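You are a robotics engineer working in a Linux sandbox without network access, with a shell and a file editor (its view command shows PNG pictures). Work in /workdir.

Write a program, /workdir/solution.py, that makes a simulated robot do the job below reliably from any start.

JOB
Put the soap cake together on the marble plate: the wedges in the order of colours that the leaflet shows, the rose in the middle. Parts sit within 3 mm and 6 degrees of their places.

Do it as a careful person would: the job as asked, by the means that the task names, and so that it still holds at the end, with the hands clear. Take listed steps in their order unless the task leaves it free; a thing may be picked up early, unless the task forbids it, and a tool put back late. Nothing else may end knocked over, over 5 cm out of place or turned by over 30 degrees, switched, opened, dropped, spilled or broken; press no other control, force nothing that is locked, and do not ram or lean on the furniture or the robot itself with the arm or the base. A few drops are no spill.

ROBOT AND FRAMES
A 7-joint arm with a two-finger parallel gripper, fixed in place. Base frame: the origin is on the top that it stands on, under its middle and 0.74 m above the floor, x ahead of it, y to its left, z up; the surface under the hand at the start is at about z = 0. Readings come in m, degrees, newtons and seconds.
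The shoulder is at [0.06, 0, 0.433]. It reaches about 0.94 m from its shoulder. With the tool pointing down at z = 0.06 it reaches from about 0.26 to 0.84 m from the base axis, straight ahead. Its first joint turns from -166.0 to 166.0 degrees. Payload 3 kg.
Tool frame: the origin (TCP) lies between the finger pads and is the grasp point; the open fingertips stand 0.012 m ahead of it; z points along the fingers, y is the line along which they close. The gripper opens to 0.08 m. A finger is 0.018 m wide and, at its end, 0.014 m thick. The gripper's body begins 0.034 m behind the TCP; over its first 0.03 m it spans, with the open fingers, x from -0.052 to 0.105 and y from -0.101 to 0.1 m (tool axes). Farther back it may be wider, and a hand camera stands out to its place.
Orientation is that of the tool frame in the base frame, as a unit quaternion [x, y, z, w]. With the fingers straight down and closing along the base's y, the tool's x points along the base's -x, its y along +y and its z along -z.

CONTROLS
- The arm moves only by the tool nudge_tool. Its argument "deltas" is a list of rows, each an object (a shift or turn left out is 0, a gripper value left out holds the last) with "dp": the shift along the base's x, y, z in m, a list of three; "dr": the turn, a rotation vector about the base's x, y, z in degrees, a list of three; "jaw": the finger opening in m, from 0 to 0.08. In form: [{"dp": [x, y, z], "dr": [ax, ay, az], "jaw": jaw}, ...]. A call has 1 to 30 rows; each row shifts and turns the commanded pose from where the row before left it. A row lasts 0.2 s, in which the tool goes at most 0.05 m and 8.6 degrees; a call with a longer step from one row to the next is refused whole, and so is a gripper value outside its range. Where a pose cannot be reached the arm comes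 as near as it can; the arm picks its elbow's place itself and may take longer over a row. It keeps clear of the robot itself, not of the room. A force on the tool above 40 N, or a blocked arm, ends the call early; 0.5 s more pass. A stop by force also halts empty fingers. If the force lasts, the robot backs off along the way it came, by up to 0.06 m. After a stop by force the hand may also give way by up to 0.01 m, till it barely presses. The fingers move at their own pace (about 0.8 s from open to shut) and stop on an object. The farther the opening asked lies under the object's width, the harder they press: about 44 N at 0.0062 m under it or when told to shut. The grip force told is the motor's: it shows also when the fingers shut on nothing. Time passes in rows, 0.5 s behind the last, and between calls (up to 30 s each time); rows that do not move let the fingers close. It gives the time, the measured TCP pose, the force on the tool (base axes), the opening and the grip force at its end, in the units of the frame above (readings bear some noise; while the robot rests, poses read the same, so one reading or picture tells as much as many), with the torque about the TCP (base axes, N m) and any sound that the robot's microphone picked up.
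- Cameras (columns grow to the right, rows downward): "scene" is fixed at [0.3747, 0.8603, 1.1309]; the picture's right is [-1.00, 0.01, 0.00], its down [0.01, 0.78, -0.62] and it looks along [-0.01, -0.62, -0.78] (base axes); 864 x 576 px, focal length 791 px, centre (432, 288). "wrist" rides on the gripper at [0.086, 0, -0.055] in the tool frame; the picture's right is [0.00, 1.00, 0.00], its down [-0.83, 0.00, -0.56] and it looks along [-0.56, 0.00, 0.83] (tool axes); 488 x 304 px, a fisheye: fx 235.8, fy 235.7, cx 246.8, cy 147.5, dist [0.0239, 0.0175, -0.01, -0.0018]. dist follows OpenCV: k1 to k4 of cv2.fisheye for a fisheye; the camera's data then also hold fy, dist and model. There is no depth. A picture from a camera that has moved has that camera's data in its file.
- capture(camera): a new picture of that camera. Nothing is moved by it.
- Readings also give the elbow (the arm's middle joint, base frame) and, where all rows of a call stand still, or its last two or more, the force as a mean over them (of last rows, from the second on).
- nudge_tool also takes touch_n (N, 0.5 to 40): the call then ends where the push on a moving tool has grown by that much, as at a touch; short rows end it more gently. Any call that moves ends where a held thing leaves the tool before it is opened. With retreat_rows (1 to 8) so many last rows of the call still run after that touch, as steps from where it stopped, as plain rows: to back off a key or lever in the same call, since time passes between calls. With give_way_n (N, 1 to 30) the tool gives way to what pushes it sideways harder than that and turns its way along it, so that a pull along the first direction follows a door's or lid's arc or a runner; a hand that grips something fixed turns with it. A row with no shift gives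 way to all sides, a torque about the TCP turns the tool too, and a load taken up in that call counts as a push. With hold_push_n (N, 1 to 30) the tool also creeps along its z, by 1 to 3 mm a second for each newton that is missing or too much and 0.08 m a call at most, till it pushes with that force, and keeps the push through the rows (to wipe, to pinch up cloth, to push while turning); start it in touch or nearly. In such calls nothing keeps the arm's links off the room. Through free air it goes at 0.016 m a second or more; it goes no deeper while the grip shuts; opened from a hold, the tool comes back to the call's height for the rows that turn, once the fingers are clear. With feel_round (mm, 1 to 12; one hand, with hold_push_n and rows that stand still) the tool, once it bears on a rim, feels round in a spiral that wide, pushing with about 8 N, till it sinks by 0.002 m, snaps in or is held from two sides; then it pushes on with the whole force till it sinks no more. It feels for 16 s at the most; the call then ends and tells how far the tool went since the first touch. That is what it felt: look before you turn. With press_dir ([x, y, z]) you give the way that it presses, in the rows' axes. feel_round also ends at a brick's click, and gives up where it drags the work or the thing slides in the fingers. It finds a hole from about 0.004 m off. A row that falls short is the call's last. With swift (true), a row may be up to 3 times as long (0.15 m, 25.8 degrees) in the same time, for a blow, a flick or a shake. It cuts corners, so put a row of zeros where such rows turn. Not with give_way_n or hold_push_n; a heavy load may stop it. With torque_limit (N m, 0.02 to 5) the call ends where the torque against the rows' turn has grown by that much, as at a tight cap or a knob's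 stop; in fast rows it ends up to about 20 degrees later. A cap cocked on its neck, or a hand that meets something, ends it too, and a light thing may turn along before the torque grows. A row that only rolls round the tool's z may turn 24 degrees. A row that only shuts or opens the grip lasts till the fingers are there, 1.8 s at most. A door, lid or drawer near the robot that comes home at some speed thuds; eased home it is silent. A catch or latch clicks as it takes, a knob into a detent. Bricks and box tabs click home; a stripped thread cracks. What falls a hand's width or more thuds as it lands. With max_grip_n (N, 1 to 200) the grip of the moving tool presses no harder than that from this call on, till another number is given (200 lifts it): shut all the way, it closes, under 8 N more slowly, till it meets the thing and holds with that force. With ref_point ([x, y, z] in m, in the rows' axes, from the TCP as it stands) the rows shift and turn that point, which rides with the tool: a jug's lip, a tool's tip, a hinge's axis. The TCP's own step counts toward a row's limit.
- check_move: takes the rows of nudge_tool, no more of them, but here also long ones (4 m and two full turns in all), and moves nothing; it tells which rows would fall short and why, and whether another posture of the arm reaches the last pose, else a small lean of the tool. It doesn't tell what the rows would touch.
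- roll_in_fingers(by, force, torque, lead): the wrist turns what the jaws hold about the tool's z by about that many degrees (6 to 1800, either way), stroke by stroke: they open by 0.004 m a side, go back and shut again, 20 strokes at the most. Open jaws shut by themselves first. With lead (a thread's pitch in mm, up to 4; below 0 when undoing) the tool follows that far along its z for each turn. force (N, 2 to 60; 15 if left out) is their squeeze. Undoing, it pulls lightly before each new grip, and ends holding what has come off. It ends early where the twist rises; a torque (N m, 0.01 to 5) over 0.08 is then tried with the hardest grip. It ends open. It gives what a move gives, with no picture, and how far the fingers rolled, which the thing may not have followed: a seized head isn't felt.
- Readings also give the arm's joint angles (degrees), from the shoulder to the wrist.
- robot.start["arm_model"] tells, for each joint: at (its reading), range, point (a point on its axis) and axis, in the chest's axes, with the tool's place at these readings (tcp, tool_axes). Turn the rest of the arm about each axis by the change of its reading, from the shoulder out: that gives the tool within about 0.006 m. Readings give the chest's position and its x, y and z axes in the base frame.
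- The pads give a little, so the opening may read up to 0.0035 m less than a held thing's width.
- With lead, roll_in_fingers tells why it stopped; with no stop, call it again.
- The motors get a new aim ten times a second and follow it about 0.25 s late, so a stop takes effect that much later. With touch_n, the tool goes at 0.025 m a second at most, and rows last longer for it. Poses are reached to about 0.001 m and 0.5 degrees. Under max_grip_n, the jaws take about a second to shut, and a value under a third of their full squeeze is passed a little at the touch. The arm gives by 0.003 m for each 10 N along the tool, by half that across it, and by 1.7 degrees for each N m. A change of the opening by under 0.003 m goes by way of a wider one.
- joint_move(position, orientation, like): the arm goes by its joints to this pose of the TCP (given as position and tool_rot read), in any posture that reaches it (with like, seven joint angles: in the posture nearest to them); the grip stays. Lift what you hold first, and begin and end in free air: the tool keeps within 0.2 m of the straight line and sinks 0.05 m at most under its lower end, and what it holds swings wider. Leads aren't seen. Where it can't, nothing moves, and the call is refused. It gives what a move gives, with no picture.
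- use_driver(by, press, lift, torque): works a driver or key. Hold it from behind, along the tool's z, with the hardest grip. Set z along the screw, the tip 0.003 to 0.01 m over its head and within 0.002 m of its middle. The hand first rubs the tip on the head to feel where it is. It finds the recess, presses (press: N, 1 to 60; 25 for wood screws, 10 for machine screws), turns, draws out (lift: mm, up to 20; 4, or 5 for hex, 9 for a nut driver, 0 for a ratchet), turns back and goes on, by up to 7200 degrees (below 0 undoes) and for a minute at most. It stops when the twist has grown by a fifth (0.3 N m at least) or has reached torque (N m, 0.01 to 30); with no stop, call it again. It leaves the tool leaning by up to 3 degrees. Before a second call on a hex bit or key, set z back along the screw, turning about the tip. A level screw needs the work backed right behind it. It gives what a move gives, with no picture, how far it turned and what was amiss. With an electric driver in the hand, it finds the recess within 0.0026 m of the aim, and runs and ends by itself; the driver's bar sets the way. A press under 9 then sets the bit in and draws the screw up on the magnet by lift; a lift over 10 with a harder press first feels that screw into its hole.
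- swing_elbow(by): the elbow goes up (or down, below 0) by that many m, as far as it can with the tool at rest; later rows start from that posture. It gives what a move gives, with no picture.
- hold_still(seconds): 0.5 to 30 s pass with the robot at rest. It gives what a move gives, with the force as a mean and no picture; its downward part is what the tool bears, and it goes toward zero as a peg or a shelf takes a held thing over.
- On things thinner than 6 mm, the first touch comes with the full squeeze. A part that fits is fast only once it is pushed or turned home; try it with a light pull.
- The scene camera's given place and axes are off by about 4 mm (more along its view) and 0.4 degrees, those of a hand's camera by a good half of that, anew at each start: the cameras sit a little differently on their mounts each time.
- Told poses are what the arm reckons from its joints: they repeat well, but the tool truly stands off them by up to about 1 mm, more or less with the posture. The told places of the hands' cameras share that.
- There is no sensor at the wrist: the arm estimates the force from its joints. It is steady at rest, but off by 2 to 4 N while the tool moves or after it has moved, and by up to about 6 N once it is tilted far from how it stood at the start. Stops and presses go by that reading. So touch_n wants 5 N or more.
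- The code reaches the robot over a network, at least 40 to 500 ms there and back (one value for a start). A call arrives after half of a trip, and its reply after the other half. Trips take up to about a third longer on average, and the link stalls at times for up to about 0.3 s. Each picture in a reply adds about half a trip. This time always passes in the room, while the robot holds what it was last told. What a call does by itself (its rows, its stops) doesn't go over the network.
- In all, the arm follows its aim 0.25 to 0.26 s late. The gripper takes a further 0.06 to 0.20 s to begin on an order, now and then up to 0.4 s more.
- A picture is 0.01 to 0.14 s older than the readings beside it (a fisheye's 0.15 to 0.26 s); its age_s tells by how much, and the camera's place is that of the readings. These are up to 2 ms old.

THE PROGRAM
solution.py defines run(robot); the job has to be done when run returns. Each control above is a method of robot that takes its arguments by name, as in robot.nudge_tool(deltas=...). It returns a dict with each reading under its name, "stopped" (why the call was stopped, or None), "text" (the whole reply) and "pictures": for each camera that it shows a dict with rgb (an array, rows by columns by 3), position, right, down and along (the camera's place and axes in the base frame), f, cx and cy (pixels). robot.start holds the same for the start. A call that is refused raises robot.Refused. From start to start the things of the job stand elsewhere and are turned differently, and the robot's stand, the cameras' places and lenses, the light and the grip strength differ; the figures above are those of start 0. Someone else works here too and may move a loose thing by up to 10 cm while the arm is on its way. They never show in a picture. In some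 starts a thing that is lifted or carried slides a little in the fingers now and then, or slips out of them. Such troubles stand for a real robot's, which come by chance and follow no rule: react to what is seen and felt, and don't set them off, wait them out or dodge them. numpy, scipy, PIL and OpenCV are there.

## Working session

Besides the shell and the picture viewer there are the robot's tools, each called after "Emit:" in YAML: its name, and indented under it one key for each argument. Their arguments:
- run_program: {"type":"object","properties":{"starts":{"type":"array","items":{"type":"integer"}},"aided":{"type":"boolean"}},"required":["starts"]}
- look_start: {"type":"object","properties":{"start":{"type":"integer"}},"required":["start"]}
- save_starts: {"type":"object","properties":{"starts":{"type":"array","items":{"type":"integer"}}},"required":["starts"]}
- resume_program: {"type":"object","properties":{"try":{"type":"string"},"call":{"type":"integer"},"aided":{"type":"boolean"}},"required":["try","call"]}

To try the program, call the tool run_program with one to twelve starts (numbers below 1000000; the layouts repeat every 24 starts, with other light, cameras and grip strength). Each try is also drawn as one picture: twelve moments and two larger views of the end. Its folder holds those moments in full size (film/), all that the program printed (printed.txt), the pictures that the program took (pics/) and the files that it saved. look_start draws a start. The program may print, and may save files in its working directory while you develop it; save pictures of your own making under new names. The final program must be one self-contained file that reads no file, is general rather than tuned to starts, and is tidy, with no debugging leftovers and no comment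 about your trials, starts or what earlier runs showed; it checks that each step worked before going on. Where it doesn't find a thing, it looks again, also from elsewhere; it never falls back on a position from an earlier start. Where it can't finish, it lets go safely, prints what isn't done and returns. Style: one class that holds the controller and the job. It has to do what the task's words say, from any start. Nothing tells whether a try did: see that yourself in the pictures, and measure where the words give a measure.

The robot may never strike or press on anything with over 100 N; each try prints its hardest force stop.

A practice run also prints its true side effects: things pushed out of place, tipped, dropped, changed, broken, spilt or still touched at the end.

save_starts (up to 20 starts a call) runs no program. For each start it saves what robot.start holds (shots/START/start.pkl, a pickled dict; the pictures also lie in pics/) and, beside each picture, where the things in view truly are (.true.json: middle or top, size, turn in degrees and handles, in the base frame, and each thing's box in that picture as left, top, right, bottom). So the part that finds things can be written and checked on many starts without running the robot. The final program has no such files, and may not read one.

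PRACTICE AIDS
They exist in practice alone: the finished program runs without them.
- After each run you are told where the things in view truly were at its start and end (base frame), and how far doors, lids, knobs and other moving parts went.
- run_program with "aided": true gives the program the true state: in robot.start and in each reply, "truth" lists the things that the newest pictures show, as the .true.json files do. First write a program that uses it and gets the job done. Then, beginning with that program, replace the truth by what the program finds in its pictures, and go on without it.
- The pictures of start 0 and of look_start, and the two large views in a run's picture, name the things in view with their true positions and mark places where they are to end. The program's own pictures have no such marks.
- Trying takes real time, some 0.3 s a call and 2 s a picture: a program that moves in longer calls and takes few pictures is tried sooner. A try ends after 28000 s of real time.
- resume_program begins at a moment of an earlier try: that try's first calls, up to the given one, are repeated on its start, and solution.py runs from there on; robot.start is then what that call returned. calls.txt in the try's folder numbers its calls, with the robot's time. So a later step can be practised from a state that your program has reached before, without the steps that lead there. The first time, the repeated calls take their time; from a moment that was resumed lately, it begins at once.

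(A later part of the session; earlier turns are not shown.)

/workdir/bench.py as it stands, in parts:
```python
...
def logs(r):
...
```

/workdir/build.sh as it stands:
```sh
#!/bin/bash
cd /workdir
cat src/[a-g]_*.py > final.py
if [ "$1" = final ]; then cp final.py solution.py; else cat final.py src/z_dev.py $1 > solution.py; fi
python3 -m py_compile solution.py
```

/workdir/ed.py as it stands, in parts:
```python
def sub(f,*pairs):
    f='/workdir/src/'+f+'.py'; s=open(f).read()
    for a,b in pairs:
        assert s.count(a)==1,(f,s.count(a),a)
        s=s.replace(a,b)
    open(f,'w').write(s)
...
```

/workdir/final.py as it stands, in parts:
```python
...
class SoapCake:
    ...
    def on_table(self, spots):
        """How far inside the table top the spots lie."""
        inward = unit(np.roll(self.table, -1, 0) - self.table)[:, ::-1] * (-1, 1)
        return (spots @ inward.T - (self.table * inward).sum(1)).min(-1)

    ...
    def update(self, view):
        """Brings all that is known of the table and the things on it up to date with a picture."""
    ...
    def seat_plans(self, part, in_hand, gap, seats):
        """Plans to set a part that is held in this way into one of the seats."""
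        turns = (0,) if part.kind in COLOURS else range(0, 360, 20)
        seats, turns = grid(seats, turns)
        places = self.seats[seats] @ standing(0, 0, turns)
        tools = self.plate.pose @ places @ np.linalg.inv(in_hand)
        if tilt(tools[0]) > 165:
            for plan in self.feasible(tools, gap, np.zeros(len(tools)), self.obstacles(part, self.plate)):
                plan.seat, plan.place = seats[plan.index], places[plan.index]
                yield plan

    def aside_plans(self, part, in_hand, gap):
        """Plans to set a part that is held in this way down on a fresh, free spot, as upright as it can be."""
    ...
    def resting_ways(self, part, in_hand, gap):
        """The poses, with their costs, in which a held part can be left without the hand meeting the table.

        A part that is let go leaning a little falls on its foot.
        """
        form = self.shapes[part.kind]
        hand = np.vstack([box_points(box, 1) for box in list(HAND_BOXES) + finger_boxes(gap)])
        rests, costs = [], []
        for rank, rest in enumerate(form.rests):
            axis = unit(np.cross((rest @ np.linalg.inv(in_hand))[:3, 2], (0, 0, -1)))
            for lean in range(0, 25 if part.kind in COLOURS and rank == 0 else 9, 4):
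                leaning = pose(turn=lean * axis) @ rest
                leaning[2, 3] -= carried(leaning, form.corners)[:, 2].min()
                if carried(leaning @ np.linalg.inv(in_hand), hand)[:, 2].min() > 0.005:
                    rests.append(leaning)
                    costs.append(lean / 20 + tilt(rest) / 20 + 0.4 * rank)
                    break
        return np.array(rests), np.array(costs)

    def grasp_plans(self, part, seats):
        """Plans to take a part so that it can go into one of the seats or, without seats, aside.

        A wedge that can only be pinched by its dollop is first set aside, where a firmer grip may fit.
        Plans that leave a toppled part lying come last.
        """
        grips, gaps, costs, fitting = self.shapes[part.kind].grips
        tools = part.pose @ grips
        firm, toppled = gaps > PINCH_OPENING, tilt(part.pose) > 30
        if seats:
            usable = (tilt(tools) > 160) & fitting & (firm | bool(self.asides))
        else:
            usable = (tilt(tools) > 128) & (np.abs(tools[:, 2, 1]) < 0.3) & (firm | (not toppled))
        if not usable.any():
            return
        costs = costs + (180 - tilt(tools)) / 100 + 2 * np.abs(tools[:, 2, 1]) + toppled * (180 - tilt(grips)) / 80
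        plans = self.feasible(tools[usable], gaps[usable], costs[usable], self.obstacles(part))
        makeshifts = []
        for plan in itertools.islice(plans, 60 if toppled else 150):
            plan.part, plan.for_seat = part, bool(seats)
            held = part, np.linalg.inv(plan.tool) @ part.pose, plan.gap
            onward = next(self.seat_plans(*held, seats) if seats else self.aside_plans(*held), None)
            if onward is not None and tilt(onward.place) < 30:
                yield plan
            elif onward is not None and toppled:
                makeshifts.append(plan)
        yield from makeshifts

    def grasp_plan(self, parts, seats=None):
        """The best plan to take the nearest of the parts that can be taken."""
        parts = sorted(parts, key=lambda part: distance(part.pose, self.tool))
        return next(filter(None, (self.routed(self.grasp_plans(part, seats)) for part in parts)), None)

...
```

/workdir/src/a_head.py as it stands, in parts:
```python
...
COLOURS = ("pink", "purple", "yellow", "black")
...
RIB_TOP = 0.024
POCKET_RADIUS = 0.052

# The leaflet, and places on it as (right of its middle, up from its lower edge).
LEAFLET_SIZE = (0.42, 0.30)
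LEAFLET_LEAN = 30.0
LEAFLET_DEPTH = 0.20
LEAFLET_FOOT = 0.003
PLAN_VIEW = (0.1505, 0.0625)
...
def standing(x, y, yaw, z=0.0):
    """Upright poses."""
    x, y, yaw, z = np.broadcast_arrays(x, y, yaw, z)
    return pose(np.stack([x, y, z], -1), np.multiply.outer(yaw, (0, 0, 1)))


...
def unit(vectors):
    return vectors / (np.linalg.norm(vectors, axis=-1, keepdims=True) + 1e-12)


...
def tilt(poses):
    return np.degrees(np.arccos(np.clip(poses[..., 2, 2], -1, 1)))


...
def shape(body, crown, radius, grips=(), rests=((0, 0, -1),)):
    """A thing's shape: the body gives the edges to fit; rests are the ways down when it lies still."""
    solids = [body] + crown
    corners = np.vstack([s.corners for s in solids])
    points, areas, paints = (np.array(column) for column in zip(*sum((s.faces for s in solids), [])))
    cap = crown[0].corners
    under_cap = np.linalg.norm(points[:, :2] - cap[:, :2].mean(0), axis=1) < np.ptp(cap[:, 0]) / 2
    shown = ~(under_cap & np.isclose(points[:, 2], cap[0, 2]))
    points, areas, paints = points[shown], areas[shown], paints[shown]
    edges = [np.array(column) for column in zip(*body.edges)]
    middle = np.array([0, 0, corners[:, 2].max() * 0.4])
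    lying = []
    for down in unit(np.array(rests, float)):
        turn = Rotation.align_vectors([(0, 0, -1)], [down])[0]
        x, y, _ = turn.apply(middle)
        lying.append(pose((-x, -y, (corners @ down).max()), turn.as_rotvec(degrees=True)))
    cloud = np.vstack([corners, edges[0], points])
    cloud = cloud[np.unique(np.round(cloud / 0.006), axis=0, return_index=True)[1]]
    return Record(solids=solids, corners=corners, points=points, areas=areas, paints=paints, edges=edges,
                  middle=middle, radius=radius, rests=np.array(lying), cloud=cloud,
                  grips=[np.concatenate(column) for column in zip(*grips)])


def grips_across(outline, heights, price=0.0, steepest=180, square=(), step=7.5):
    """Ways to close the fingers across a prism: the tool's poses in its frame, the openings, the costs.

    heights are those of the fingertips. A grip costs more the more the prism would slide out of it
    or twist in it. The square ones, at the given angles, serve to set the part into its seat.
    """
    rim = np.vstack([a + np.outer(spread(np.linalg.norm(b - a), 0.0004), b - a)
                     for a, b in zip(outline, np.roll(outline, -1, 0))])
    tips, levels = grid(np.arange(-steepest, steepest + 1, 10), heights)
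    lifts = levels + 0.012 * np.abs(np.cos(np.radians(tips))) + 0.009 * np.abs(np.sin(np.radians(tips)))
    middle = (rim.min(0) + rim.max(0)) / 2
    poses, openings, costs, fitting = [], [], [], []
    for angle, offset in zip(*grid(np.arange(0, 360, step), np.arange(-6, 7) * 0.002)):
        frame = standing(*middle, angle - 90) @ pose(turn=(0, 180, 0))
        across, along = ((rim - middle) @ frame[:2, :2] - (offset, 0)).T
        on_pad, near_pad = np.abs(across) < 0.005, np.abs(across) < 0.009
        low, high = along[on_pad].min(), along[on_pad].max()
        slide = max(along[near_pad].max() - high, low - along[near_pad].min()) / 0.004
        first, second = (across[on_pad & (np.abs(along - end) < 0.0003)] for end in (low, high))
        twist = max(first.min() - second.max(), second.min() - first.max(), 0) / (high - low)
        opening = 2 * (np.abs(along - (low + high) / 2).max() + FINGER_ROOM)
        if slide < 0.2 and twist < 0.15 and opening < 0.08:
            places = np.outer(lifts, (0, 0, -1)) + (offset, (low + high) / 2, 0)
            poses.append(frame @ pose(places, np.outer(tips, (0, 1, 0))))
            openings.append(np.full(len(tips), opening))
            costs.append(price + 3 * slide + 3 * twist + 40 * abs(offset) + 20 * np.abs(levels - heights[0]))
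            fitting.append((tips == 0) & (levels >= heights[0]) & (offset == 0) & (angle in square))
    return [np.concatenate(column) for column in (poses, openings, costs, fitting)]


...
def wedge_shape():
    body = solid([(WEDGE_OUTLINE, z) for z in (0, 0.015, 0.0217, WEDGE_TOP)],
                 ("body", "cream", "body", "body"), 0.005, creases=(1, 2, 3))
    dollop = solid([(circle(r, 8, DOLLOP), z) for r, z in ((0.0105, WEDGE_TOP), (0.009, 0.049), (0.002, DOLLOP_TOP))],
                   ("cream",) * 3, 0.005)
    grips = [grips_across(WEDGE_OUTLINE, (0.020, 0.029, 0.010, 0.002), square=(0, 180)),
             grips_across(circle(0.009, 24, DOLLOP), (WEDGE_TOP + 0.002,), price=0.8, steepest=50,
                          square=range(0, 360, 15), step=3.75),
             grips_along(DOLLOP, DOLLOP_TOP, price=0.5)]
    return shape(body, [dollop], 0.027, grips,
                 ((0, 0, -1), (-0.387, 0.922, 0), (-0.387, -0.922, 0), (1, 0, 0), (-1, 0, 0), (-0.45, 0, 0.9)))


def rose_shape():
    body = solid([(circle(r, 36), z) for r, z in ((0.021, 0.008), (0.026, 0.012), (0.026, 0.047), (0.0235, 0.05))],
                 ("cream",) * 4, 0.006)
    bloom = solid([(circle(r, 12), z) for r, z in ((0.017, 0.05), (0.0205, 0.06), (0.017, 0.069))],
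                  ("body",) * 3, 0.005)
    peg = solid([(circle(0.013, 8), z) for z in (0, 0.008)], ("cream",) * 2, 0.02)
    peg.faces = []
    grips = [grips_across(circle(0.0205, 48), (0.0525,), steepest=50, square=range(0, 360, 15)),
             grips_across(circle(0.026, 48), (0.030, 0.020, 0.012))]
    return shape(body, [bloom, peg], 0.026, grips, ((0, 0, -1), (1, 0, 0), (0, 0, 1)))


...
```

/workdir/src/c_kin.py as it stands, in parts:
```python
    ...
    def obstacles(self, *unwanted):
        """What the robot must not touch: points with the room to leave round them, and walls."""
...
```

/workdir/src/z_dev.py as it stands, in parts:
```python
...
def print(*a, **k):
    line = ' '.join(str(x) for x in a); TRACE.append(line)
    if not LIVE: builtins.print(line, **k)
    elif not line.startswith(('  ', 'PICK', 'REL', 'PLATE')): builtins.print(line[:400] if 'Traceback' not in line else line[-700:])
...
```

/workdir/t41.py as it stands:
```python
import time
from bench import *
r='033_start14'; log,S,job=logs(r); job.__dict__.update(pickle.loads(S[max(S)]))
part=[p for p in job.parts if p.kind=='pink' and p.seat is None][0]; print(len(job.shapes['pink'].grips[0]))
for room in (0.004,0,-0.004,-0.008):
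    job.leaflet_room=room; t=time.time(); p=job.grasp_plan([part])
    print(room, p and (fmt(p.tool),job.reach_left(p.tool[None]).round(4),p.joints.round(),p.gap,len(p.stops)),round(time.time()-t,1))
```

```bash
cd /workdir && cat src/d_see.py
```

```text
    # ------------------------------------------------------------------ seeing

    def look(self, camera):
        """Takes a picture and prepares it: tints, and a depth map of the robot's own parts in it."""
        picture = self.robot.capture(camera=camera)["pictures"][camera]
        rgb = picture["rgb"].astype(np.float32)
        green = (rgb[..., 1] > 1.08 * rgb[..., 0] + 2) & (rgb[..., 1] > 1.08 * rgb[..., 2] + 2)
        if green.mean() > 0.05 or camera not in self.table_colour:
            self.table_colour[camera] = np.median(rgb[green] if green.any() else rgb.reshape(-1, 3), 0)
        view = Record(rgb=rgb, maps=tint_maps(rgb, self.table_colour[camera]), mount=self.mounts[camera],
                      told=self.tool if camera == "wrist" else told_pose(picture), distortion=picture.get("dist"),
                      focal=np.array([picture["f"], picture.get("fy", picture["f"])]),
                      centre=np.array([picture["cx"], picture["cy"]]), close=camera == "wrist", layers={})
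        view.rays = pixel_rays(view)
        depths = np.zeros(rgb.shape[:2], np.float32)
        depths[3:-3, 3:-3] = 9.0
        if view.distortion is not None:
            rows, columns = np.indices(depths.shape)
            depths[np.hypot(columns - view.centre[0], rows - view.centre[1]) > 1.07 * picture["f"]] = 0
        fingers = [carried(self.tool, box_points(box, 1)) for box in finger_boxes(self.gap)]
        view.depths = np.minimum(cover(view, depths, self.robot_pieces(camera)), depth_map(view, fingers))
        return view

    def robot_pieces(self, camera):
        """The robot as convex pieces that may hide something from a camera."""
        pieces = [carried(self.tool, box_points(box, 0.03)) for box in HAND_BOXES[:None if camera == "scene" else 1]]
        (x0, x1), (y0, y1), heights = MOUNT_BOX
        xs, ys = np.linspace(x0, x1, 7), np.linspace(y0, y1, 7)
        pieces += [np.stack(grid(xs[i:i + 2], ys[j:j + 2], heights), 1) for i in range(6) for j in range(6)]
        pieces += [np.vstack([at_height(circle(radius, 12, (x, y)), z) for z in (low, high)])
                   for x, y, radius, low, high in COLUMNS]
        if camera == "scene":
            centres, radii = self.arm_balls(self.joints[None])
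            ball = unit(box_points(((-1, 1),) * 3, 1))
            pieces += [centre + 1.1 * radius * ball for centre, radius in zip(centres[0], radii)]
        return pieces

    def things(self):
        return [thing for thing in [self.leaflet, self.plate] + self.parts if thing is not None]

    def depths_without(self, view, *unwanted):
        """The depth map of the robot and of the known things, but for some of them."""
        depths = view.depths
        for thing in self.things():
            if all(thing is not other for other in unwanted):
                key = thing.pose.tobytes()
                if key not in view.layers:
                    pieces = [carried(thing.pose, piece.corners) for piece in self.shapes[thing.kind].solids]
                    view.layers[key] = depth_map(view, pieces)
                depths = np.minimum(depths, view.layers[key])
        return depths

    def depths_before(self, view, thing):
        """The depth map of what may hide a thing's colours. The plate's are all but the table's: no part hides them."""
        return self.depths_without(view, thing, *(self.parts if thing.kind == "plate" else ()))

    def likeness(self, view, depths, kind, poses):
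        """How well the picture's colours bear out a thing at each pose (-1 to 1), and its share in sight."""
        form = self.shapes[kind]
        points = carried(poses, form.points)
        rays = camera_pose(view)[:3, 3] - points
        away = np.linalg.norm(rays, axis=-1)
        weights = np.maximum((rays * (form.areas @ np.swapaxes(poses[:, :3, :3], 1, 2))).sum(-1), 1e-12) / away ** 3
        pixels = project(view, points)
        own, white = look_up(view.maps[kind], pixels), look_up(view.maps["white"], pixels)
        if kind == "rose":
            white = look_up(view.maps["grey"], pixels)
        fits = np.where(form.paints == "cream", white + 0.5 * own, np.minimum(own + 0.5 * white, 1))
        seen = weights * (look_up(depths, pixels) > away)
        return (seen * (2 * fits - 1)).sum(1) / weights.sum(1).mean(), seen.sum(1) / weights.sum(1)

    def edges_seen(self, view, depths, thing, reach):
        """A thing's visible edges: points, how their pixels move with them, and the picture's offsets."""
        points, tangents, first, second, crease = self.shapes[thing.kind].edges
        turn = thing.pose[:3, :3]
        points = carried(thing.pose, points)
        rays = unit(camera_pose(view)[:3, 3] - points) @ turn
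        facing = (rays * first).sum(1), (rays * second).sum(1)
        shown = (facing[0] * facing[1] < 0) | (crease & (np.minimum(*facing) > 0.25))
        shown &= in_sight(view, depths, points) & (np.abs((rays * tangents).sum(1)) < 0.97)
        points, tangents = points[shown], tangents[shown] @ turn.T
        if not len(points):
            return points, points, np.zeros(0), np.zeros(0)
        pixels = project(view, points)
        moves = (project(view, points[:, None] + 1e-5 * np.eye(3)) - pixels[:, None]) / 1e-5
        normals = unit(np.einsum("nij,ni->nj", moves, tangents))[:, ::-1] * (1, -1)
        offsets, strength = edge_offsets(view.rgb, pixels, normals, reach)
        return points, np.einsum("nij,nj->ni", moves, normals), offsets, np.clip((strength - 3) / 6, 0, 1)

    def adjust(self, views, thing, leeway, mount_leeway=None, reaches=(4, 3, 2, 1.5, 1.5)):
        """Fits a thing's pose, and with mount_leeway the camera's too, to the edges in the views.

        The leeway of a held part is in the tool's axes. Returns the share of the edges in sight
        that the pictures bear out.
        """
        depths = [self.depths_without(view, thing) for view in views]
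        if thing.kind not in ("plate", "leaflet"):
            crown = [carried(thing.pose, self.shapes[thing.kind].solids[1].corners)]
            depths = [np.minimum(depth, depth_map(view, crown)) for view, depth in zip(views, depths)]
        axes = self.tool[:3, :3] if thing is self.held else np.eye(3)
        axes = block_diag(axes, axes, np.eye(6))
        stiffness = axes @ np.diag(np.concatenate([leeway, mount_leeway or FIXED]) ** -2.0) @ axes.T
        total, support = np.zeros(12), 0.0
        for reach in reaches:
            rows = []
            for view, depth in zip(views, depths):
                points, slopes, offsets, trust = self.edges_seen(view, depth, thing, reach)
                camera = camera_pose(view)
                about_thing, about_camera = (np.cross(points - at[:3, 3], slopes) for at in (thing.pose, camera))
                rows.append(np.column_stack([slopes, about_thing, -slopes @ camera[:3, :3],
                                             -about_camera @ camera[:3, :3], offsets, trust]))
            rows = np.vstack(rows)
            if len(rows) < 15:
                return 0.0
            slopes, offsets, trust = rows[:, :12], rows[:, 12], rows[:, 13]
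            step, misses = np.zeros(12), offsets
            for scale in (reach, reach / 2, reach / 3, reach / 4):
                weighted = slopes.T * trust / (1 + (misses / scale) ** 2) ** 2 / 0.25
                step = np.linalg.solve(weighted @ slopes + stiffness, weighted @ offsets - stiffness @ total)
                misses = offsets - slopes @ step
            total += step
            moved = pose(turn=np.degrees(step[3:6])) @ thing.pose
            moved[:3, 3] = thing.pose[:3, 3] + step[:3]
            thing.pose = moved
            if mount_leeway:
                views[0].mount.pose = views[0].mount.pose @ pose(step[6:9], np.degrees(step[9:]))
            support = float(np.mean(trust * (np.abs(misses) < 0.8)))
        return support

    def best_fit(self, view, depths, thing, poses, leeway, tries=1, apart=0.02):
        """Gives the thing the best of the poses, fitted finely, and returns how good that is (1 at best).

        Several tries begin at poses that lie some way apart.
        """
        scores, _ = self.likeness(view, depths, thing.kind, poses)
        marks = carried(poses, at_height(circle(self.shapes[thing.kind].radius, 4), 0.025))
        found = []
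        for _ in range(min(tries, len(poses))):
            best = np.argmax(scores)
            thing.pose = poses[best]
            support = self.adjust([view], thing, leeway)
            (colours,), (share,) = self.likeness(view, depths, thing.kind, thing.pose[None])
            found.append(((colours / max(share, 0.45) + support) / 2, thing.pose))
            scores = np.where(np.linalg.norm(marks - marks[best], axis=-1).max(1) < apart, -9, scores)
        quality, thing.pose = max(found, key=lambda entry: entry[0])
        return quality

    def fit_at(self, view, thing, spot, may_lie=False):
        """Fits a thing near a spot, on the table or on the plate: upright, or else toppled if it may lie."""
        form = self.shapes[thing.kind]
        depths = self.depths_before(view, thing)
        shifts = np.arange(-3, 4) * 0.004
        eye = camera_pose(view)[:3, 3]
        raised = thing.kind != "plate" and self.over_plate(spot, 0.03)
        found = []
        for rest in form.rests:
            upright = tilt(rest) < 1
            turns = np.arange(0, 360, 15) if thing.kind in COLOURS or not upright else [heading(thing.pose)]
            for z in (0.0, 0.02, 0.04, 0.06) if raised else (0.0,):
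                x, y = spot + (eye[:2] - spot) * z / (eye[2] - 0.03)
                poses = standing(*grid(x + shifts, y + shifts, turns), z) @ rest
                leeway = LOOSE if z else self.settled(thing.kind, poses[0])[1]
                quality = self.best_fit(view, depths, thing, poses, leeway, min(2, len(turns)))
                found.append((quality - (0 if upright else 0.05), thing.pose))
            quality, thing.pose = max(found, key=lambda entry: entry[0])
            if quality > 0.72 or not may_lie:
                break
        return quality

    def over_plate(self, spot, margin=0.0):
        return self.plate is not None and np.linalg.norm(spot[:2] - self.plate.pose[:2, 3]) < 0.096 + margin

    def settled(self, kind, at):
        """The pose at rest on the table that a pose is close to, if any, and the leeway for a fit from there."""
        rests = self.shapes[kind].rests
        rest = rests[np.argmax(rests[:, 2, :3] @ at[2, :3])]
        up = at[:3, :3] @ rest[2, :3]
        if up[2] < 0.97 or abs(at[2, 3] - rest[2, 3]) > 0.01:
            return at, LOOSE
        lying = pose(turn=Rotation.align_vectors([(0, 0, 1)], [up])[0].as_rotvec(degrees=True)) @ at
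        lying[:3, 3] = (*at[:2, 3], rest[2, 3])
        return lying, RESTING if kind in COLOURS or tilt(rest) > 1 else ROUND

    def likely_spots(self, view, kind, count):
        """Spots where the picture has an unexplained patch of a thing's colour and size, best first."""
        centre, span = (self.tool[:2, 3], WRIST_RANGE) if view.close else (self.shoulder[:2], 1.0)
        cell = 0.004
        axis = np.arange(-span, span, cell)
        spots = np.stack(np.meshgrid(centre[0] + axis, centre[1] + axis, indexing="ij"), -1)
        height = {"plate": 0.01, "rose": 0.06}.get(kind, 0.028)
        points = np.dstack([spots, np.full(spots.shape[:2], height)])
        seen = in_sight(view, self.depths_without(view, *(self.parts if kind == "plate" else ())), points)
        patch = (look_up(view.maps[kind], project(view, points)) * seen).astype(np.float32)
        radius = self.shapes[kind].radius / cell
        score = cv2.GaussianBlur(patch, (0, 0), 0.55 * radius) - 0.7 * cv2.GaussianBlur(patch, (0, 0), 1.1 * radius)
        score[~self.in_range(view, points) | (np.linalg.norm(spots - self.shoulder[:2], axis=-1) > 1.0)] = 0
        score[self.on_table(spots) < (0.08 if kind == "plate" else 0.01)] = 0
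        low, high = np.transpose(MOUNT_BOX[:2])
        score[((spots > low) & (spots < high)).all(-1)] = 0
        found = []
        while len(found) < count and score.max() > 0.1:
            found.append(spots[np.unravel_index(np.argmax(score), score.shape)])
            score[np.linalg.norm(spots - found[-1], axis=-1) < 1.3 * radius * cell] = 0
        return found

    @staticmethod
    def in_range(view, points):
        return np.linalg.norm(points - camera_pose(view)[:3, 3], axis=-1) < (WRIST_RANGE if view.close else 9)

    def find_table(self, view):
        """Adds what the picture shows of the table top, which is known as the convex hull of its green."""
        axis = np.arange(-1.2, 1.2, 0.01)
        spots = np.stack(np.meshgrid(axis, axis), -1)
        points = np.dstack([spots, 0 * spots[..., 0]])
        green = (look_up(view.maps["table"], project(view, points)) > 0.7) & self.in_range(view, points)
        green &= in_sight(view, view.depths, points)
        green = cv2.morphologyEx(green.astype(np.uint8), cv2.MORPH_OPEN, np.ones((3, 3), np.uint8))
        count, labels, stats, _ = cv2.connectedComponentsWithStats(cv2.dilate(green, np.ones((25, 25), np.uint8)))
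        seen = [] if self.table is None else [self.table]
        if count > 1:
            seen.append(spots[labels * green == 1 + np.argmax(stats[1:, cv2.CC_STAT_AREA])])
        if not seen:
            raise Trouble("the table is not in view")
        self.table = cv2.convexHull(np.vstack(seen).astype(np.float32))[:, 0].astype(float)

    def on_table(self, spots):
        """How far inside the table top the spots lie."""
        inward = unit(np.roll(self.table, -1, 0) - self.table)[:, ::-1] * (-1, 1)
        return (spots @ inward.T - (self.table * inward).sum(1)).min(-1)

    def leaflet_likeness(self, view, poses):
        """How well the picture bears out the leaflet at each pose: its paper, its print, the table before it."""
        paper = [(u, v) for u in (-0.2, -0.1, 0.0, 0.1, 0.2) for v in (0.012, 0.145)]
        paper += [(u, 0.284) for u in (0.0, 0.1, 0.19)] + [(u, 0.013) for u in (-0.15, -0.05, 0.05)]
        printed = np.vstack([circle(0.024, 8, PLAN_VIEW), circle(0.018, 5, FINISHED_VIEW)])
        before = [(u, -0.018, 0) for u in np.linspace(-0.2, 0.2, 9)]
        ink = sum(view.maps[tint] for tint in COLOURS + ("rose",))
        score = 1.0
        for points, image in ((on_leaflet(paper), view.maps["grey"]), (on_leaflet(printed), ink - view.maps["black"]),
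                              (np.array(before), view.maps["table"])):
            points = carried(poses, points)
            seen = in_sight(view, view.depths, points)
            values = look_up(cv2.GaussianBlur(image, (0, 0), 2), project(view, points))
            score = score * (values * seen).sum(1) / np.maximum(seen.sum(1), 0.7 * seen.shape[1])
        return score

    def find_leaflet(self, view):
        """Finds the leaflet, unless it still stands where it stood."""
        known = self.leaflet
        if known is not None:
            stood = known.pose
            support = self.adjust([view], known, (0.001,) * 6, reaches=(3, 2))
            known.pose = stood
            if support > 0.4:
                return
        axis = np.arange(-1.1, 1.1, 0.02)
        spots = np.stack(grid(axis, axis), 1)
        spots = spots[self.on_table(spots) > 0]
        index, yaws = grid(np.arange(len(spots)), np.arange(0, 360, 7.5))
        poses = standing(*spots[index].T, yaws)
        poses = poses[((camera_pose(view)[:3, 3] - poses[:, :3, 3]) * poses[:, :3, 1]).sum(1) < 0.3]
        scores = self.leaflet_likeness(view, poses)
        nudges = standing(*grid(np.arange(-4, 5) * 0.005, np.arange(-3, 4) * 0.004, np.arange(-3, 4) * 1.5))
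        leaflet = self.leaflet = Record(kind="leaflet", pose=None, measured=False, view=view)
        found = []
        for _ in range(12):
            rough = poses[np.argmax(scores)]
            scores[distance(poses, rough) < 0.04] = 0
            leaflet.pose = (rough @ nudges)[np.argmax(self.leaflet_likeness(view, rough @ nudges))]
            support = self.adjust([view], leaflet, LEANING, reaches=WIDE_SEARCH)
            found.append((support * self.leaflet_likeness(view, leaflet.pose[None])[0], leaflet.pose))
        quality, leaflet.pose = max(found, key=lambda entry: entry[0])
        if quality < 0.28 or known is not None and known.measured and distance(known.pose, leaflet.pose) < 0.015:
            self.leaflet = known
        else:
            self.plate_measured = False

    def read_leaflet(self, view):
        """Reads the ring of colours (anticlockwise from above) and the order of the steps, if they are clear."""
        depths = self.depths_without(view, self.leaflet)

        def inks(patches):
            points = carried(self.leaflet.pose, on_leaflet(patches))
            seen = in_sight(view, depths, points).mean(1) > 0.9
            return np.log(np.median(blend(view.rgb, project(view, points)), 1) + 6) * seen[:, None]

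        shifts = np.stack(grid(np.arange(-8, 9) * 0.001, np.arange(-8, 9) * 0.001), 1)
        patch = np.vstack([circle(0.003, 6), circle(0.006, 10)])
        redness = inks(PLAN_VIEW + shifts[:, None] + patch) @ (1, -1, 0)
        centre = PLAN_VIEW + shifts[redness >= 0.95 * redness.max() - 0.02].mean(0)
        radii, angles = grid((0.017, 0.02, 0.023, 0.034), (-10, -4, 4, 10))
        angles = np.radians(angles + np.arange(0, 360, 45)[:, None])
        sectors = centre + radii[:, None] * np.stack([np.cos(angles), np.sin(angles)], -1)
        self.ring = self.ring or name_colours(inks(sectors))
        icons = [inks(icon + shifts[:, None] + patch) for icon in STEP_ICONS]
        self.steps = self.steps or name_colours(np.array([icon[np.argmin(icon.min(1))] for icon in icons]))

    def rib_turn(self, views):
        """By how much the plate's bright ribs are turned from where they should be; None if they do not show."""
        turns = np.arange(-22.5, 22.5, 0.25)
        radii, angles = grid(np.arange(0.032, 0.075, 0.002), np.arange(22.5, 360, 45))
        angles = np.radians(angles + turns[:, None])
        out, side = (np.stack([np.cos(angles + a), np.sin(angles + a), 0 * angles], -1) for a in (0, np.pi / 2))
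        lines = [carried(self.plate.pose, radii[:, None] * out + shift * side + (0, 0, RIB_TOP - 0.0005))
                 for shift in (0, 0.003, -0.003)]
        ridge, share = 0, 0
        for view in views:
            depths = self.depths_without(view, self.plate)
            seen = in_sight(view, depths, lines[1]) & in_sight(view, depths, lines[2])
            crest, left, right = (blend(np.log(view.rgb.mean(2) + 6), project(view, line)) for line in lines)
            ridge = ridge + (np.clip(crest - (left + right) / 2, -0.3, 0.3) * seen).mean(1) / len(views)
            share = share + seen.mean(1) / len(views)
        ridge = sum(np.roll(ridge, step) for step in (-2, -1, 0, 1, 2)) / 5
        best = np.argmax(ridge)
        return turns[best] if share[best] > 0.2 and ridge[best] - np.median(ridge) > 0.03 * share[best] else None

    # ------------------------------------------------------------------ keeping track of things

    def follow(self, view, thing):
        """Fits a known thing anew where it was. Returns False if the picture shows that it is gone."""
        was = thing.pose
        depths = self.depths_before(view, thing)
        (colours,), (share,) = self.likeness(view, depths, thing.kind, was[None])
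        thing.in_view = False
        if share < 0.3 or not self.in_range(view, was[:3, 3]):
            return True
        if thing is not self.plate and thing.seat is not None:
            return colours / share > -0.5 or not self.is_sharp(view, thing)
        start, leeway = self.settled(thing.kind, was)
        shifts = np.arange(-3, 4) * (0.002 if thing.measured else 0.004)
        x, y, turns = grid(shifts, shifts, (0,) if leeway is ROUND else (0, -6, 6, -12, 12))
        poses = standing(x + was[0, 3], y + was[1, 3], turns) @ shifted(start, was[:3, 3] * (-1, -1, 0))
        quality = self.best_fit(view, depths, thing, poses, leeway)
        if quality < 0.7:
            near = thing.pose
            if thing is self.plate:
                anew = self.best_fit(view, depths, thing, start[None], leeway)
            else:
                anew = self.fit_at(view, thing, self.middle(thing.kind, was)[:2], view.close or tilt(was) > 20)
            quality, thing.pose = max((quality, near), (anew, thing.pose), key=lambda entry: entry[0])
        thing.in_view = bool(quality > (0.55 if view.close else 0.45))
        sharp = self.is_sharp(view, thing)
        if thing.in_view and (sharp or not thing.measured or distance(was, thing.pose) > 0.012):
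            thing.measured = sharp
        else:
            thing.pose = was
        return thing.in_view or share < 0.6 and colours / share > -0.5

    def is_sharp(self, view, thing):
        """Whether a picture is taken from near enough to measure a thing in it."""
        return bool(view.close and distance(camera_pose(view), thing.pose) < 0.26)

    def middle(self, kind, at):
        return carried(at, self.shapes[kind].middle[None])[..., 0, :]

    def follow_plate(self, view):
        """Brings the plate up to date, and with it the parts that sit in it."""
        plate = self.plate
        was = np.eye(4) if plate is None else plate.pose
        if plate is None or not self.follow(view, plate):
            self.plate, found = None, []
            parts, self.parts = self.parts, [part for part in self.parts if part.seat is None]
            for spot in self.likely_spots(view, "plate", 3):
                guess = Record(kind="plate", pose=was, measured=False, in_view=True)
                found.append((self.fit_at(view, guess, spot), guess))
            quality, guess = max(found, key=lambda entry: entry[0], default=(0, None))
            self.plate, self.parts = guess if quality > 0.6 else plate, parts
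        if self.plate is not None:
            turn = self.rib_turn([view]) if self.plate.in_view and self.is_sharp(view, self.plate) else None
            if distance(was, self.plate.pose) > 0.004 or abs(turn or 0) > 5:
                self.plate_measured = False
            self.carry_seated()
            if self.plate.in_view and not view.close:
                self.overview = view

    def carry_seated(self):
        for part in self.parts:
            if part.seat is not None:
                part.pose = self.plate.pose @ self.seats[part.seat]

    def find_parts(self, view, kinds):
        """Adds parts that the picture shows and that are not known to be there, the clearest first."""
        guesses = []
        for kind in kinds:
            may_lie = kind in self.lost and kind in self.missing()
            for spot in self.likely_spots(view, kind, 4):
                guess = Record(kind=kind, pose=np.eye(4), seat=None, measured=False, in_view=True)
                guesses.append((self.fit_at(view, guess, spot, may_lie), guess))
        for quality, guess in sorted(guesses, key=lambda entry: -entry[0]):
            middle = self.middle(guess.kind, guess.pose)
            taken = [self.middle(part.kind, part.pose) for part in self.parts] + ([] if view.close else self.phantoms)
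            if quality < (0.65 if view.close else 0.52) or any(np.linalg.norm(middle - t) < 0.035 for t in taken):
                continue
            same = [part for part in self.parts if part.kind == guess.kind]
            if len(same) >= COUNTS[guess.kind]:
                stale = [part for part in same if not part.in_view and part.seat is None and part is not self.held]
                if not stale or quality < 0.72:
                    continue
                self.forget(min(stale, key=lambda part: distance(part.pose, guess.pose)))
            self.parts.append(guess)

    def forget(self, gone):
        self.parts = [part for part in self.parts if part is not gone]
        self.lost.add(gone.kind)

    def missing(self):
        return [kind for kind, count in COUNTS.items() if sum(part.kind == kind for part in self.parts) < count]

    def update(self, view):
        """Brings all that is known of the table and the things on it up to date with a picture."""
        self.find_table(view)
        if not view.close:
            self.find_leaflet(view)
        if self.leaflet is not None and (self.ring is None or self.steps is None):
            self.read_leaflet(view)
        self.follow_plate(view)
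        eye = camera_pose(view)
        for part in sorted(self.parts, key=lambda part: distance(part.pose, eye)):
            if part is not self.held and not self.follow(view, part):
                self.forget(part)
                if view.close and not part.measured:
                    self.phantoms.append(self.middle(part.kind, part.pose))
        self.find_parts(view, list(COUNTS) if view.close else self.missing())
        for part in self.parts:
            if part.in_view and part.seat is None and part is not self.held and self.is_sharp(view, part):
                self.check_seat(view, part, trust=0.05)

    def check_seat(self, view, part, trust=0.14):
        """Decides whether a part sits in the seat next to it: no other pose may fit better by more than trust."""
        if self.plate is None:
            return False
        places = self.plate.pose @ self.seats
        seat = int(np.argmin(distance(places[:8], part.pose))) if part.kind in COLOURS else 8
        place, was = places[seat], part.pose
        if distance(place, was) > 0.015:
            return False
        depths = self.depths_without(view, part)
        seated = self.best_fit(view, depths, part, place[None], SEATED)
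        raised = shifted(place, (0, 0, 0.004)) @ pose(turn=[(9, 0, 0), (-9, 0, 0), (0, 9, 0), (0, -9, 0)])
        others = [(self.best_fit(view, depths, part, start[None], LOOSE), part.pose)
                  for start in [was, shifted(place, (0, 0, 0.008)), *raised]]
        others = [(quality, at) for quality, at in others
                  if distance(at, place) > 0.003 or (angle_between(at, place) if seat < 8 else tilt(at)) > 6]
        quality, part.pose = max(others, key=lambda entry: entry[0], default=(-1, was))
        part.seat = None
        if seated > max(quality, 0.6) - trust:
            part.seat, part.pose = seat, place
        return part.seat is not None

    def fit_held(self, view):
        """Finds how the held part sits in the fingers; it may have slid, swung or twisted between them."""
        part = self.held
        depths = self.depths_without(view, part)
        was = part.pose
        steps = np.arange(-6, 7) * 0.004
        x, z, swing = grid(steps, steps, np.arange(-40, 41, 8))
        slides = self.tool @ pose(np.stack([x, 0 * x, z], 1), np.outer(swing, (0, 1, 0))) @ part.in_hand
        twists = self.tool @ pose(turn=np.outer(np.arange(-24, 25, 6), part.in_hand[:3, 2])) @ part.in_hand
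        found = [(self.best_fit(view, depths, part, was[None], FIXED) + 0.03, was)]
        for poses, leeway, tries, price in ((was[None], SLIDING, 1, 0), (twists, LOOSE, 5, 0.1),
                                            (slides[np.abs(swing) < 10], SLIDING, 6, 0.03),
                                            (slides, SLIDING, 4, 0.06), (slides, LOOSE, 3, 0.14)):
            apart = 0.002 if poses is twists else 0.005
            found.append((self.best_fit(view, depths, part, poses, leeway, tries, apart) - price, part.pose))
            if max(quality for quality, _ in found) > 0.78:
                break
        quality, part.pose = max(found, key=lambda entry: entry[0])
        part.in_view = quality > 0.45
        if not part.in_view:
            part.pose = was
        part.in_hand = np.linalg.inv(self.tool) @ part.pose

    def survey(self):
        """Looks over the table with the scene camera."""
        self.update(self.look("scene"))
        self.inspected = False

    def inspect(self):
        """Looks closely, with the wrist camera, and returns the view."""
        view = self.look("wrist")
        if self.held is not None:
            self.fit_held(view)
        self.update(view)
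        self.inspected = True
        return view
```

```bash
cd /workdir && cat ed.py t36.py drop.py drops2.py; grep -n "rests" src/*.py
```

```text
def sub(f,*pairs):
    f='/workdir/src/'+f+'.py'; s=open(f).read()
    for a,b in pairs:
        assert s.count(a)==1,(f,s.count(a),a)
        s=s.replace(a,b)
    open(f,'w').write(s)
def cut(f,a,b,new):
    f='/workdir/src/'+f+'.py'; s=open(f).read(); i=s.index(a); j=s.index(b,i) if b else len(s); open(f,'w').write(s[:i]+new+s[j:])
import sys,time
from bench import *
rng=np.random.default_rng(int(sys.argv[1])); runs=sys.argv[3:]
for r in runs:
    log,S,job=logs(r); n=[n for n in sorted(S) if pickle.loads(S[n])['plate_measured']][0]
    for k in range(int(sys.argv[2])):
        job.__dict__.update(pickle.loads(S[n]))
        part=[p for p in job.parts if p.kind==('rose' if k%5==4 else 'pink')][0]
        obs=job.obstacles(part)
        while True:
            a,rad=rng.uniform(-np.pi,np.pi),rng.choice([rng.uniform(.17,.3),rng.uniform(.3,.8),rng.uniform(.8,.91)]); xy=rad*np.array([np.cos(a),np.sin(a)])
            low=obs.points[obs.points[:,2]<0.075]
            if job.on_table(xy)>0.05 and np.linalg.norm(low[:,:2]-xy,axis=1).min()>0.035 and np.linalg.norm(xy-job.shoulder[:2])<0.865 and not(-0.23<xy[0]<0.165 and -0.15<xy[1]<0.225):
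                l=np.linalg.inv(job.leaflet.pose)@[*xy,0,1]
                if not(abs(l[0])<.24 and l[1]>-.03): break
        part.pose=standing(*xy,rng.uniform(0,360)); part.measured=True
        seats=dict(job.open_seats())[part.kind]; t=time.time()
        p=job.grasp_plan([part],seats); q=p or job.grasp_plan([part])
        near=min(distance(part.pose,o.pose) for o in job.parts if o is not part)
        if not q: print(r,'NONE',part.kind,xy.round(3),round(float(heading(part.pose)-job.azimuth(part.pose))%360),'reach',np.linalg.norm(xy-job.shoulder[:2]).round(3),'near',near.round(3),'plate',distance(part.pose,job.plate.pose).round(3),'leaf',l[:2].round(3),f'{time.time()-t:.0f}s',flush=True)
    print(r,'done',flush=True)

# ---- dev only: forced drops
Dev0 = Dev
class Dev(Dev0):
    done = ()
    def let_fall(s, why):
        print(f"FORCED [{s.robot.n}] {why} {s.held.kind}")
        s.robot.nudge_tool(deltas=[{'jaw': 0.08}]); s.robot.hold_still(seconds=1.0)
    def notice(s):
        s.call(s.robot.nudge_tool, deltas=[{'jaw': 0.0}], max_grip_n=15)
    def due(s, when):
        n = 9 - len(s.left_to_do()); d = SCHEDULE.get(n)
        if d and d[0] == when and n not in s.done:
            s.done += (n,); return d
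    def pick(s, plan):
        super().pick(plan)
        if plan.for_seat and (d := s.due('tip')):
            back = s.tool; spot = s.shoulder[:2] + unit(s.tool[:2, 3] - s.shoulder[:2]) * np.clip(np.linalg.norm(s.tool[:2, 3] - s.shoulder[:2]), .4, .65)
            to = s.tool @ pose(turn=d[1]); to[2, 3] += 0.02
            s.move(to); s.let_fall(d); s.move(back); s.notice()
    def insert(s, plan):
        if d := s.due('over'):
            s.move(shifted(plan.hover, s.plate.pose[:3, :3] @ s.seats[plan.seat][:3, :3] @ d[1])); s.let_fall(d); s.notice()
        super().insert(plan)
    def step(s):
        if s.ring and s.steps and 9 - len(s.left_to_do()) >= STOP_AT: s.verified = True; s.left_to_do = lambda: []; return
        super().step()
SCHEDULE = {0: ('tip', (0, -55, 0)), 1: ('tip', (70, 0, 0)), 4: ('over', (-0.01, 0.035, 0)), 6: ('over', (-0.03, 0.03, 0)), 8: ('tip', (0, 60, 0))}
STOP_AT = 10
Dev1 = Dev
class Dev(Dev1):
    def read_leaflet(s, view):
        if view.close: super().read_leaflet(view); print(f"   READ [{s.robot.n}]", s.ring, s.steps)
src/a_head.py:225:def shape(body, crown, radius, grips=(), rests=((0, 0, -1),)):
src/a_head.py:226:    """A thing's shape: the body gives the edges to fit; rests are the ways down when it lies still."""
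src/a_head.py:237:    for down in unit(np.array(rests, float)):
src/a_head.py:244:                  middle=middle, radius=radius, rests=np.array(lying), cloud=cloud,
src/d_see.py:157:        for rest in form.rests:
src/d_see.py:176:        rests = self.shapes[kind].rests
src/d_see.py:177:        rest = rests[np.argmax(rests[:, 2, :3] @ at[2, :3])]
src/e_plan.py:74:        rests, prices = self.resting_ways(part, in_hand, gap)
src/e_plan.py:75:        spot, turns, rest = grid(best[free[best] > 0.055], np.arange(0, 360, 30), np.arange(len(rests)))
src/e_plan.py:77:            tools = standing(*spots[spot].T, turns) @ rests[rest] @ np.linalg.inv(in_hand)
src/e_plan.py:80:                plan.seat, plan.place = None, rests[rest[plan.index]]
src/e_plan.py:90:        rests, costs = [], []
src/e_plan.py:91:        for rank, rest in enumerate(form.rests):
src/e_plan.py:97:                    rests.append(leaning)
src/e_plan.py:100:        return np.array(rests), np.array(costs)
```

```bash
cd /workdir && cat > e2.py <<'EOF'
from ed import *
sub('a_head',
('''POCKET_RADIUS = 0.052
''','''POCKET_RADIUS = 0.052

# How a part can lie still: the way down, how far it may lean and still fall that way, and the cost of leaving it so.
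WEDGE_RESTS = (((0, 0, -1), 24, 0), ((-0.387, 0.922, 0), 40, 5), ((-0.387, -0.922, 0), 40, 5),
               ((1, 0, 0), 8, 9), ((-1, 0, 0), 8, 9), ((-0.45, 0, 0.9), 8, 9))
ROSE_RESTS = (((0, 0, -1), 8, 0), ((1, 0, 0), 8, 5), ((0, 0, 1), 8, 9))
'''),
('''def shape(body, crown, radius, grips=(), rests=((0, 0, -1),)):
    """A thing's shape: the body gives the edges to fit; rests are the ways down when it lies still."""
''','''def shape(body, crown, radius, grips=(), rests=(((0, 0, -1), 0, 0),)):
    """A thing's shape; its body gives the edges to fit."""
'''),
('''    lying = []
    for down in unit(np.array(rests, float)):
''','''    downs, leans, prices = zip(*rests)
    lying = []
    for down in unit(np.array(downs, float)):
'''),
('''rests=np.array(lying), cloud=cloud,''','''rests=np.array(lying), leans=leans, prices=prices, cloud=cloud,'''),
('''np.arange(-6, 7) * 0.002)):''','''np.arange(-9, 10) * 0.002)):'''),
('''        low, high = along[on_pad].min(), along[on_pad].max()
''','''        if across.min() > 0 or across.max() < 0:
            continue
        low, high = along[on_pad].min(), along[on_pad].max()
'''),
('''    return shape(body, [dollop], 0.027, grips,
                 ((0, 0, -1), (-0.387, 0.922, 0), (-0.387, -0.922, 0), (1, 0, 0), (-1, 0, 0), (-0.45, 0, 0.9)))
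''','''    return shape(body, [dollop], 0.027, grips, WEDGE_RESTS)
'''),
('''grips, ((0, 0, -1), (1, 0, 0), (0, 0, 1)))''','''grips, ROSE_RESTS)'''))
sub('e_plan',
('''                plan.seat, plan.place = seats[plan.index], places[plan.index]
''','''                plan.seat, plan.place, plan.price = seats[plan.index], places[plan.index], 0
'''),
('''                plan.seat, plan.place = None, rests[rest[plan.index]]
''','''                plan.seat, plan.place, plan.price = None, rests[rest[plan.index]], prices[rest[plan.index]]
'''),
('''        """The poses, with their costs, in which a held part can be left without the hand meeting the table.

        A part that is let go leaning a little falls on its foot.
        """
''','''        """The poses, with their costs, in which a held part can be let go without the hand meeting the table."""
'''),
('''        for rank, rest in enumerate(form.rests):
''','''        for rest, most_lean, price in zip(form.rests, form.leans, form.prices):
'''),
('''range(0, 25 if part.kind in COLOURS and rank == 0 else 9, 4):''','''range(0, most_lean + 1, 4):'''),
('''costs.append(lean / 20 + tilt(rest) / 20 + 0.4 * rank)''','''costs.append(price + lean / 20)'''),
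('''        Plans that leave a toppled part lying come last.
''','''        Plans that leave a toppled part lying come last, and first of them those that help to raise it next time.
'''),
('''(np.abs(tools[:, 2, 1]) < 0.3) &''','''(np.abs(tools[:, 2, 1]) < 0.3 + 0.2 * toppled) &'''),
('''                makeshifts.append(plan)
        yield from makeshifts
''','''                makeshifts.append((onward.price, plan))
        yield from (plan for _, plan in sorted(makeshifts, key=lambda entry: entry[0]))
'''))
EOF
PYTHONPATH=/workdir python3 e2.py && ./build.sh && python3 lint.py
cat > t42.py <<'EOF'
"""chain test: from each rest, how many regrasps till upright"""
import sys,time
from bench import *
rng=np.random.default_rng(int(sys.argv[1])); r=sys.argv[2]
log,S,job=logs(r); n=[n for n in sorted(S) if pickle.loads(S[n])['plate_measured']][0]
print('grips',len(job.shapes['pink'].grips[0]),len(job.shapes['rose'].grips[0]))
for kind,k in [('pink',1),('pink',2),('pink',3),('pink',3),('pink',3),('pink',4),('pink',4),('pink',5),('pink',5),('rose',1),('rose',1),('rose',2)]:
    job.__dict__.update(pickle.loads(S[n])); form=job.shapes[kind]
    part=[p for p in job.parts if p.kind==kind][0]; obs=job.obstacles(part)
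    while True:
        a,rad=rng.uniform(-np.pi,np.pi),rng.uniform(.3,.8); xy=rad*np.array([np.cos(a),np.sin(a)])
        low=obs.points[obs.points[:,2]<0.075]; l=np.linalg.inv(job.leaflet.pose)@[*xy,0,1]
        if job.on_table(xy)>0.05 and np.linalg.norm(low[:,:2]-xy,axis=1).min()>0.06 and not(abs(l[0])<.24 and l[1]>-.03): break
    part.pose=standing(*xy,rng.uniform(0,360))@form.rests[k]; part.measured=True
    out=f'{kind} {k} {xy.round(2)}'
    for it in range(4):
        t=time.time(); p=job.grasp_plan([part])
        if not p: out+=f' NONE {time.time()-t:.0f}s'; break
        ih=np.linalg.inv(p.tool)@part.pose; q=next(job.aside_plans(part,ih,p.gap))
        at=q.tool@ih; ups=form.rests[:,2,:3]@at[2,:3]
        j=int(np.argmin([abs(q.price-pr-np.degrees(np.arccos(min(u,1)))/20) for pr,u in zip(form.prices,ups)]))
        out+=f' | gap {p.gap:.3f} tilt {180-tilt(p.tool):.0f} slope {p.tool[2,1]:.2f} -> {180-tilt(q.tool):.0f} rest {j} price {q.price:.1f} {time.time()-t:.0f}s'
        if j==0: break
        part.pose=standing(*at[:2,3],rng.uniform(0,360))@form.rests[j]
    print(out,flush=True)
EOF
timeout 550 python3 t42.py 1 034_start38
```

```text
unused def __init__
1694 lines
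grips 48968 64416
pink 1 [0.49 0.48] | gap 0.067 tilt 10 slope 0.00 -> 60 rest 0 price 1.0 5s
pink 2 [0.45 0.54] | gap 0.067 tilt 10 slope -0.00 -> 60 rest 0 price 1.0 2s
pink 3 [ 0.32 -0.32] | gap 0.070 tilt 22 slope -0.00 -> 54 rest 1 price 6.8 4s | gap 0.067 tilt 10 slope 0.00 -> 60 rest 0 price 1.0 2s
pink 3 [ 0.24 -0.18] | gap 0.070 tilt 23 slope 0.00 -> 54 rest 2 price 6.8 4s | gap 0.067 tilt 10 slope -0.00 -> 60 rest 0 price 1.0 2s
pink 3 [ 0.36 -0.36] | gap 0.070 tilt 22 slope -0.00 -> 54 rest 1 price 6.8 4s | gap 0.067 tilt 10 slope 0.00 -> 60 rest 0 price 1.0 6s
pink 4 [ 0.46 -0.15] | gap 0.066 tilt 40 slope -0.00 -> 34 rest 0 price 0.8 1s
pink 4 [0.7  0.36] | gap 0.066 tilt 0 slope 0.00 -> 66 rest 0 price 1.2 0s
pink 5 [0.62 0.43] | gap 0.062 tilt 27 slope 0.17 -> 21 rest 1 price 6.8 13s | gap 0.067 tilt 10 slope 0.00 -> 60 rest 0 price 1.0 5s
pink 5 [0.46 0.46] | gap 0.062 tilt 46 slope 0.17 -> 20 rest 2 price 6.4 14s | gap 0.067 tilt 10 slope -0.00 -> 60 rest 0 price 1.0 2s
rose 1 [0.31 0.38] | gap 0.064 tilt 20 slope 0.00 -> 70 rest 0 price 0.0 1s
rose 1 [ 0.38 -0.14] | gap 0.064 tilt 20 slope 0.00 -> 70 rest 0 price 0.0 7s
rose 2 [ 0.37 -0.39] | gap 0.064 tilt 10 slope 0.00 -> 10 rest 0 price 9.0 15s
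```

```bash
cd /workdir && PYTHONPATH=/workdir python3 -c "
from ed import *
sub('a_head',('((1, 0, 0), 8, 5), ((0, 0, 1), 8, 9))','((1, 0, 0), 32, 5), ((0, 0, 1), 8, 9))'))" && ./build.sh && sed -i 's/^r=.*/r="033_start14"; log,S,job=logs(r); job.__dict__.update(pickle.loads(S[max(S)]))/' t41.py && timeout 300 python3 t41.py; sed -n 95,104p runs/034_start38/calls.txt | cut -c1-150
```

```text
48968
0.004 ('(0.8780,0.2487,0.0606 h-23.3 t130.0)', array([0.0022]), array([  57.,   80.,  -52.,   74.,   12.,   15., -115.]), np.float64(0.029935850154041804), 4) 0.5
0 ('(0.8762,0.2494,0.0606 h-19.6 t130.0)', array([0.0068]), array([ 33.,  64., -19.,  72., -62.,  21., -76.]), np.float64(0.029846007504728586), 2) 0.4
-0.004 ('(0.8761,0.2493,0.0606 h-15.8 t130.0)', array([0.0094]), array([  57.,   79.,  -50.,   78.,   21.,    6., -131.]), np.float64(0.029935850154041804), 3) 0.4
-0.008 ('(0.8780,0.2487,0.0610 h-15.9 t140.0)', array([0.0033]), array([  43.,   69.,  -34.,   73.,    0.,   15., -127.]), np.float64(0.029935850154041804), 2) 0.5
95 176.0 s nudge_tool
96 180.8 s nudge_tool
97 181.8 s nudge_tool
98 184.0 s nudge_tool
99 184.1 s capture
100 185.9 s capture
101 192.2 s nudge_tool
102 192.3 s capture
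103 200.7 s nudge_tool
104 204.0 s nudge_tool
```

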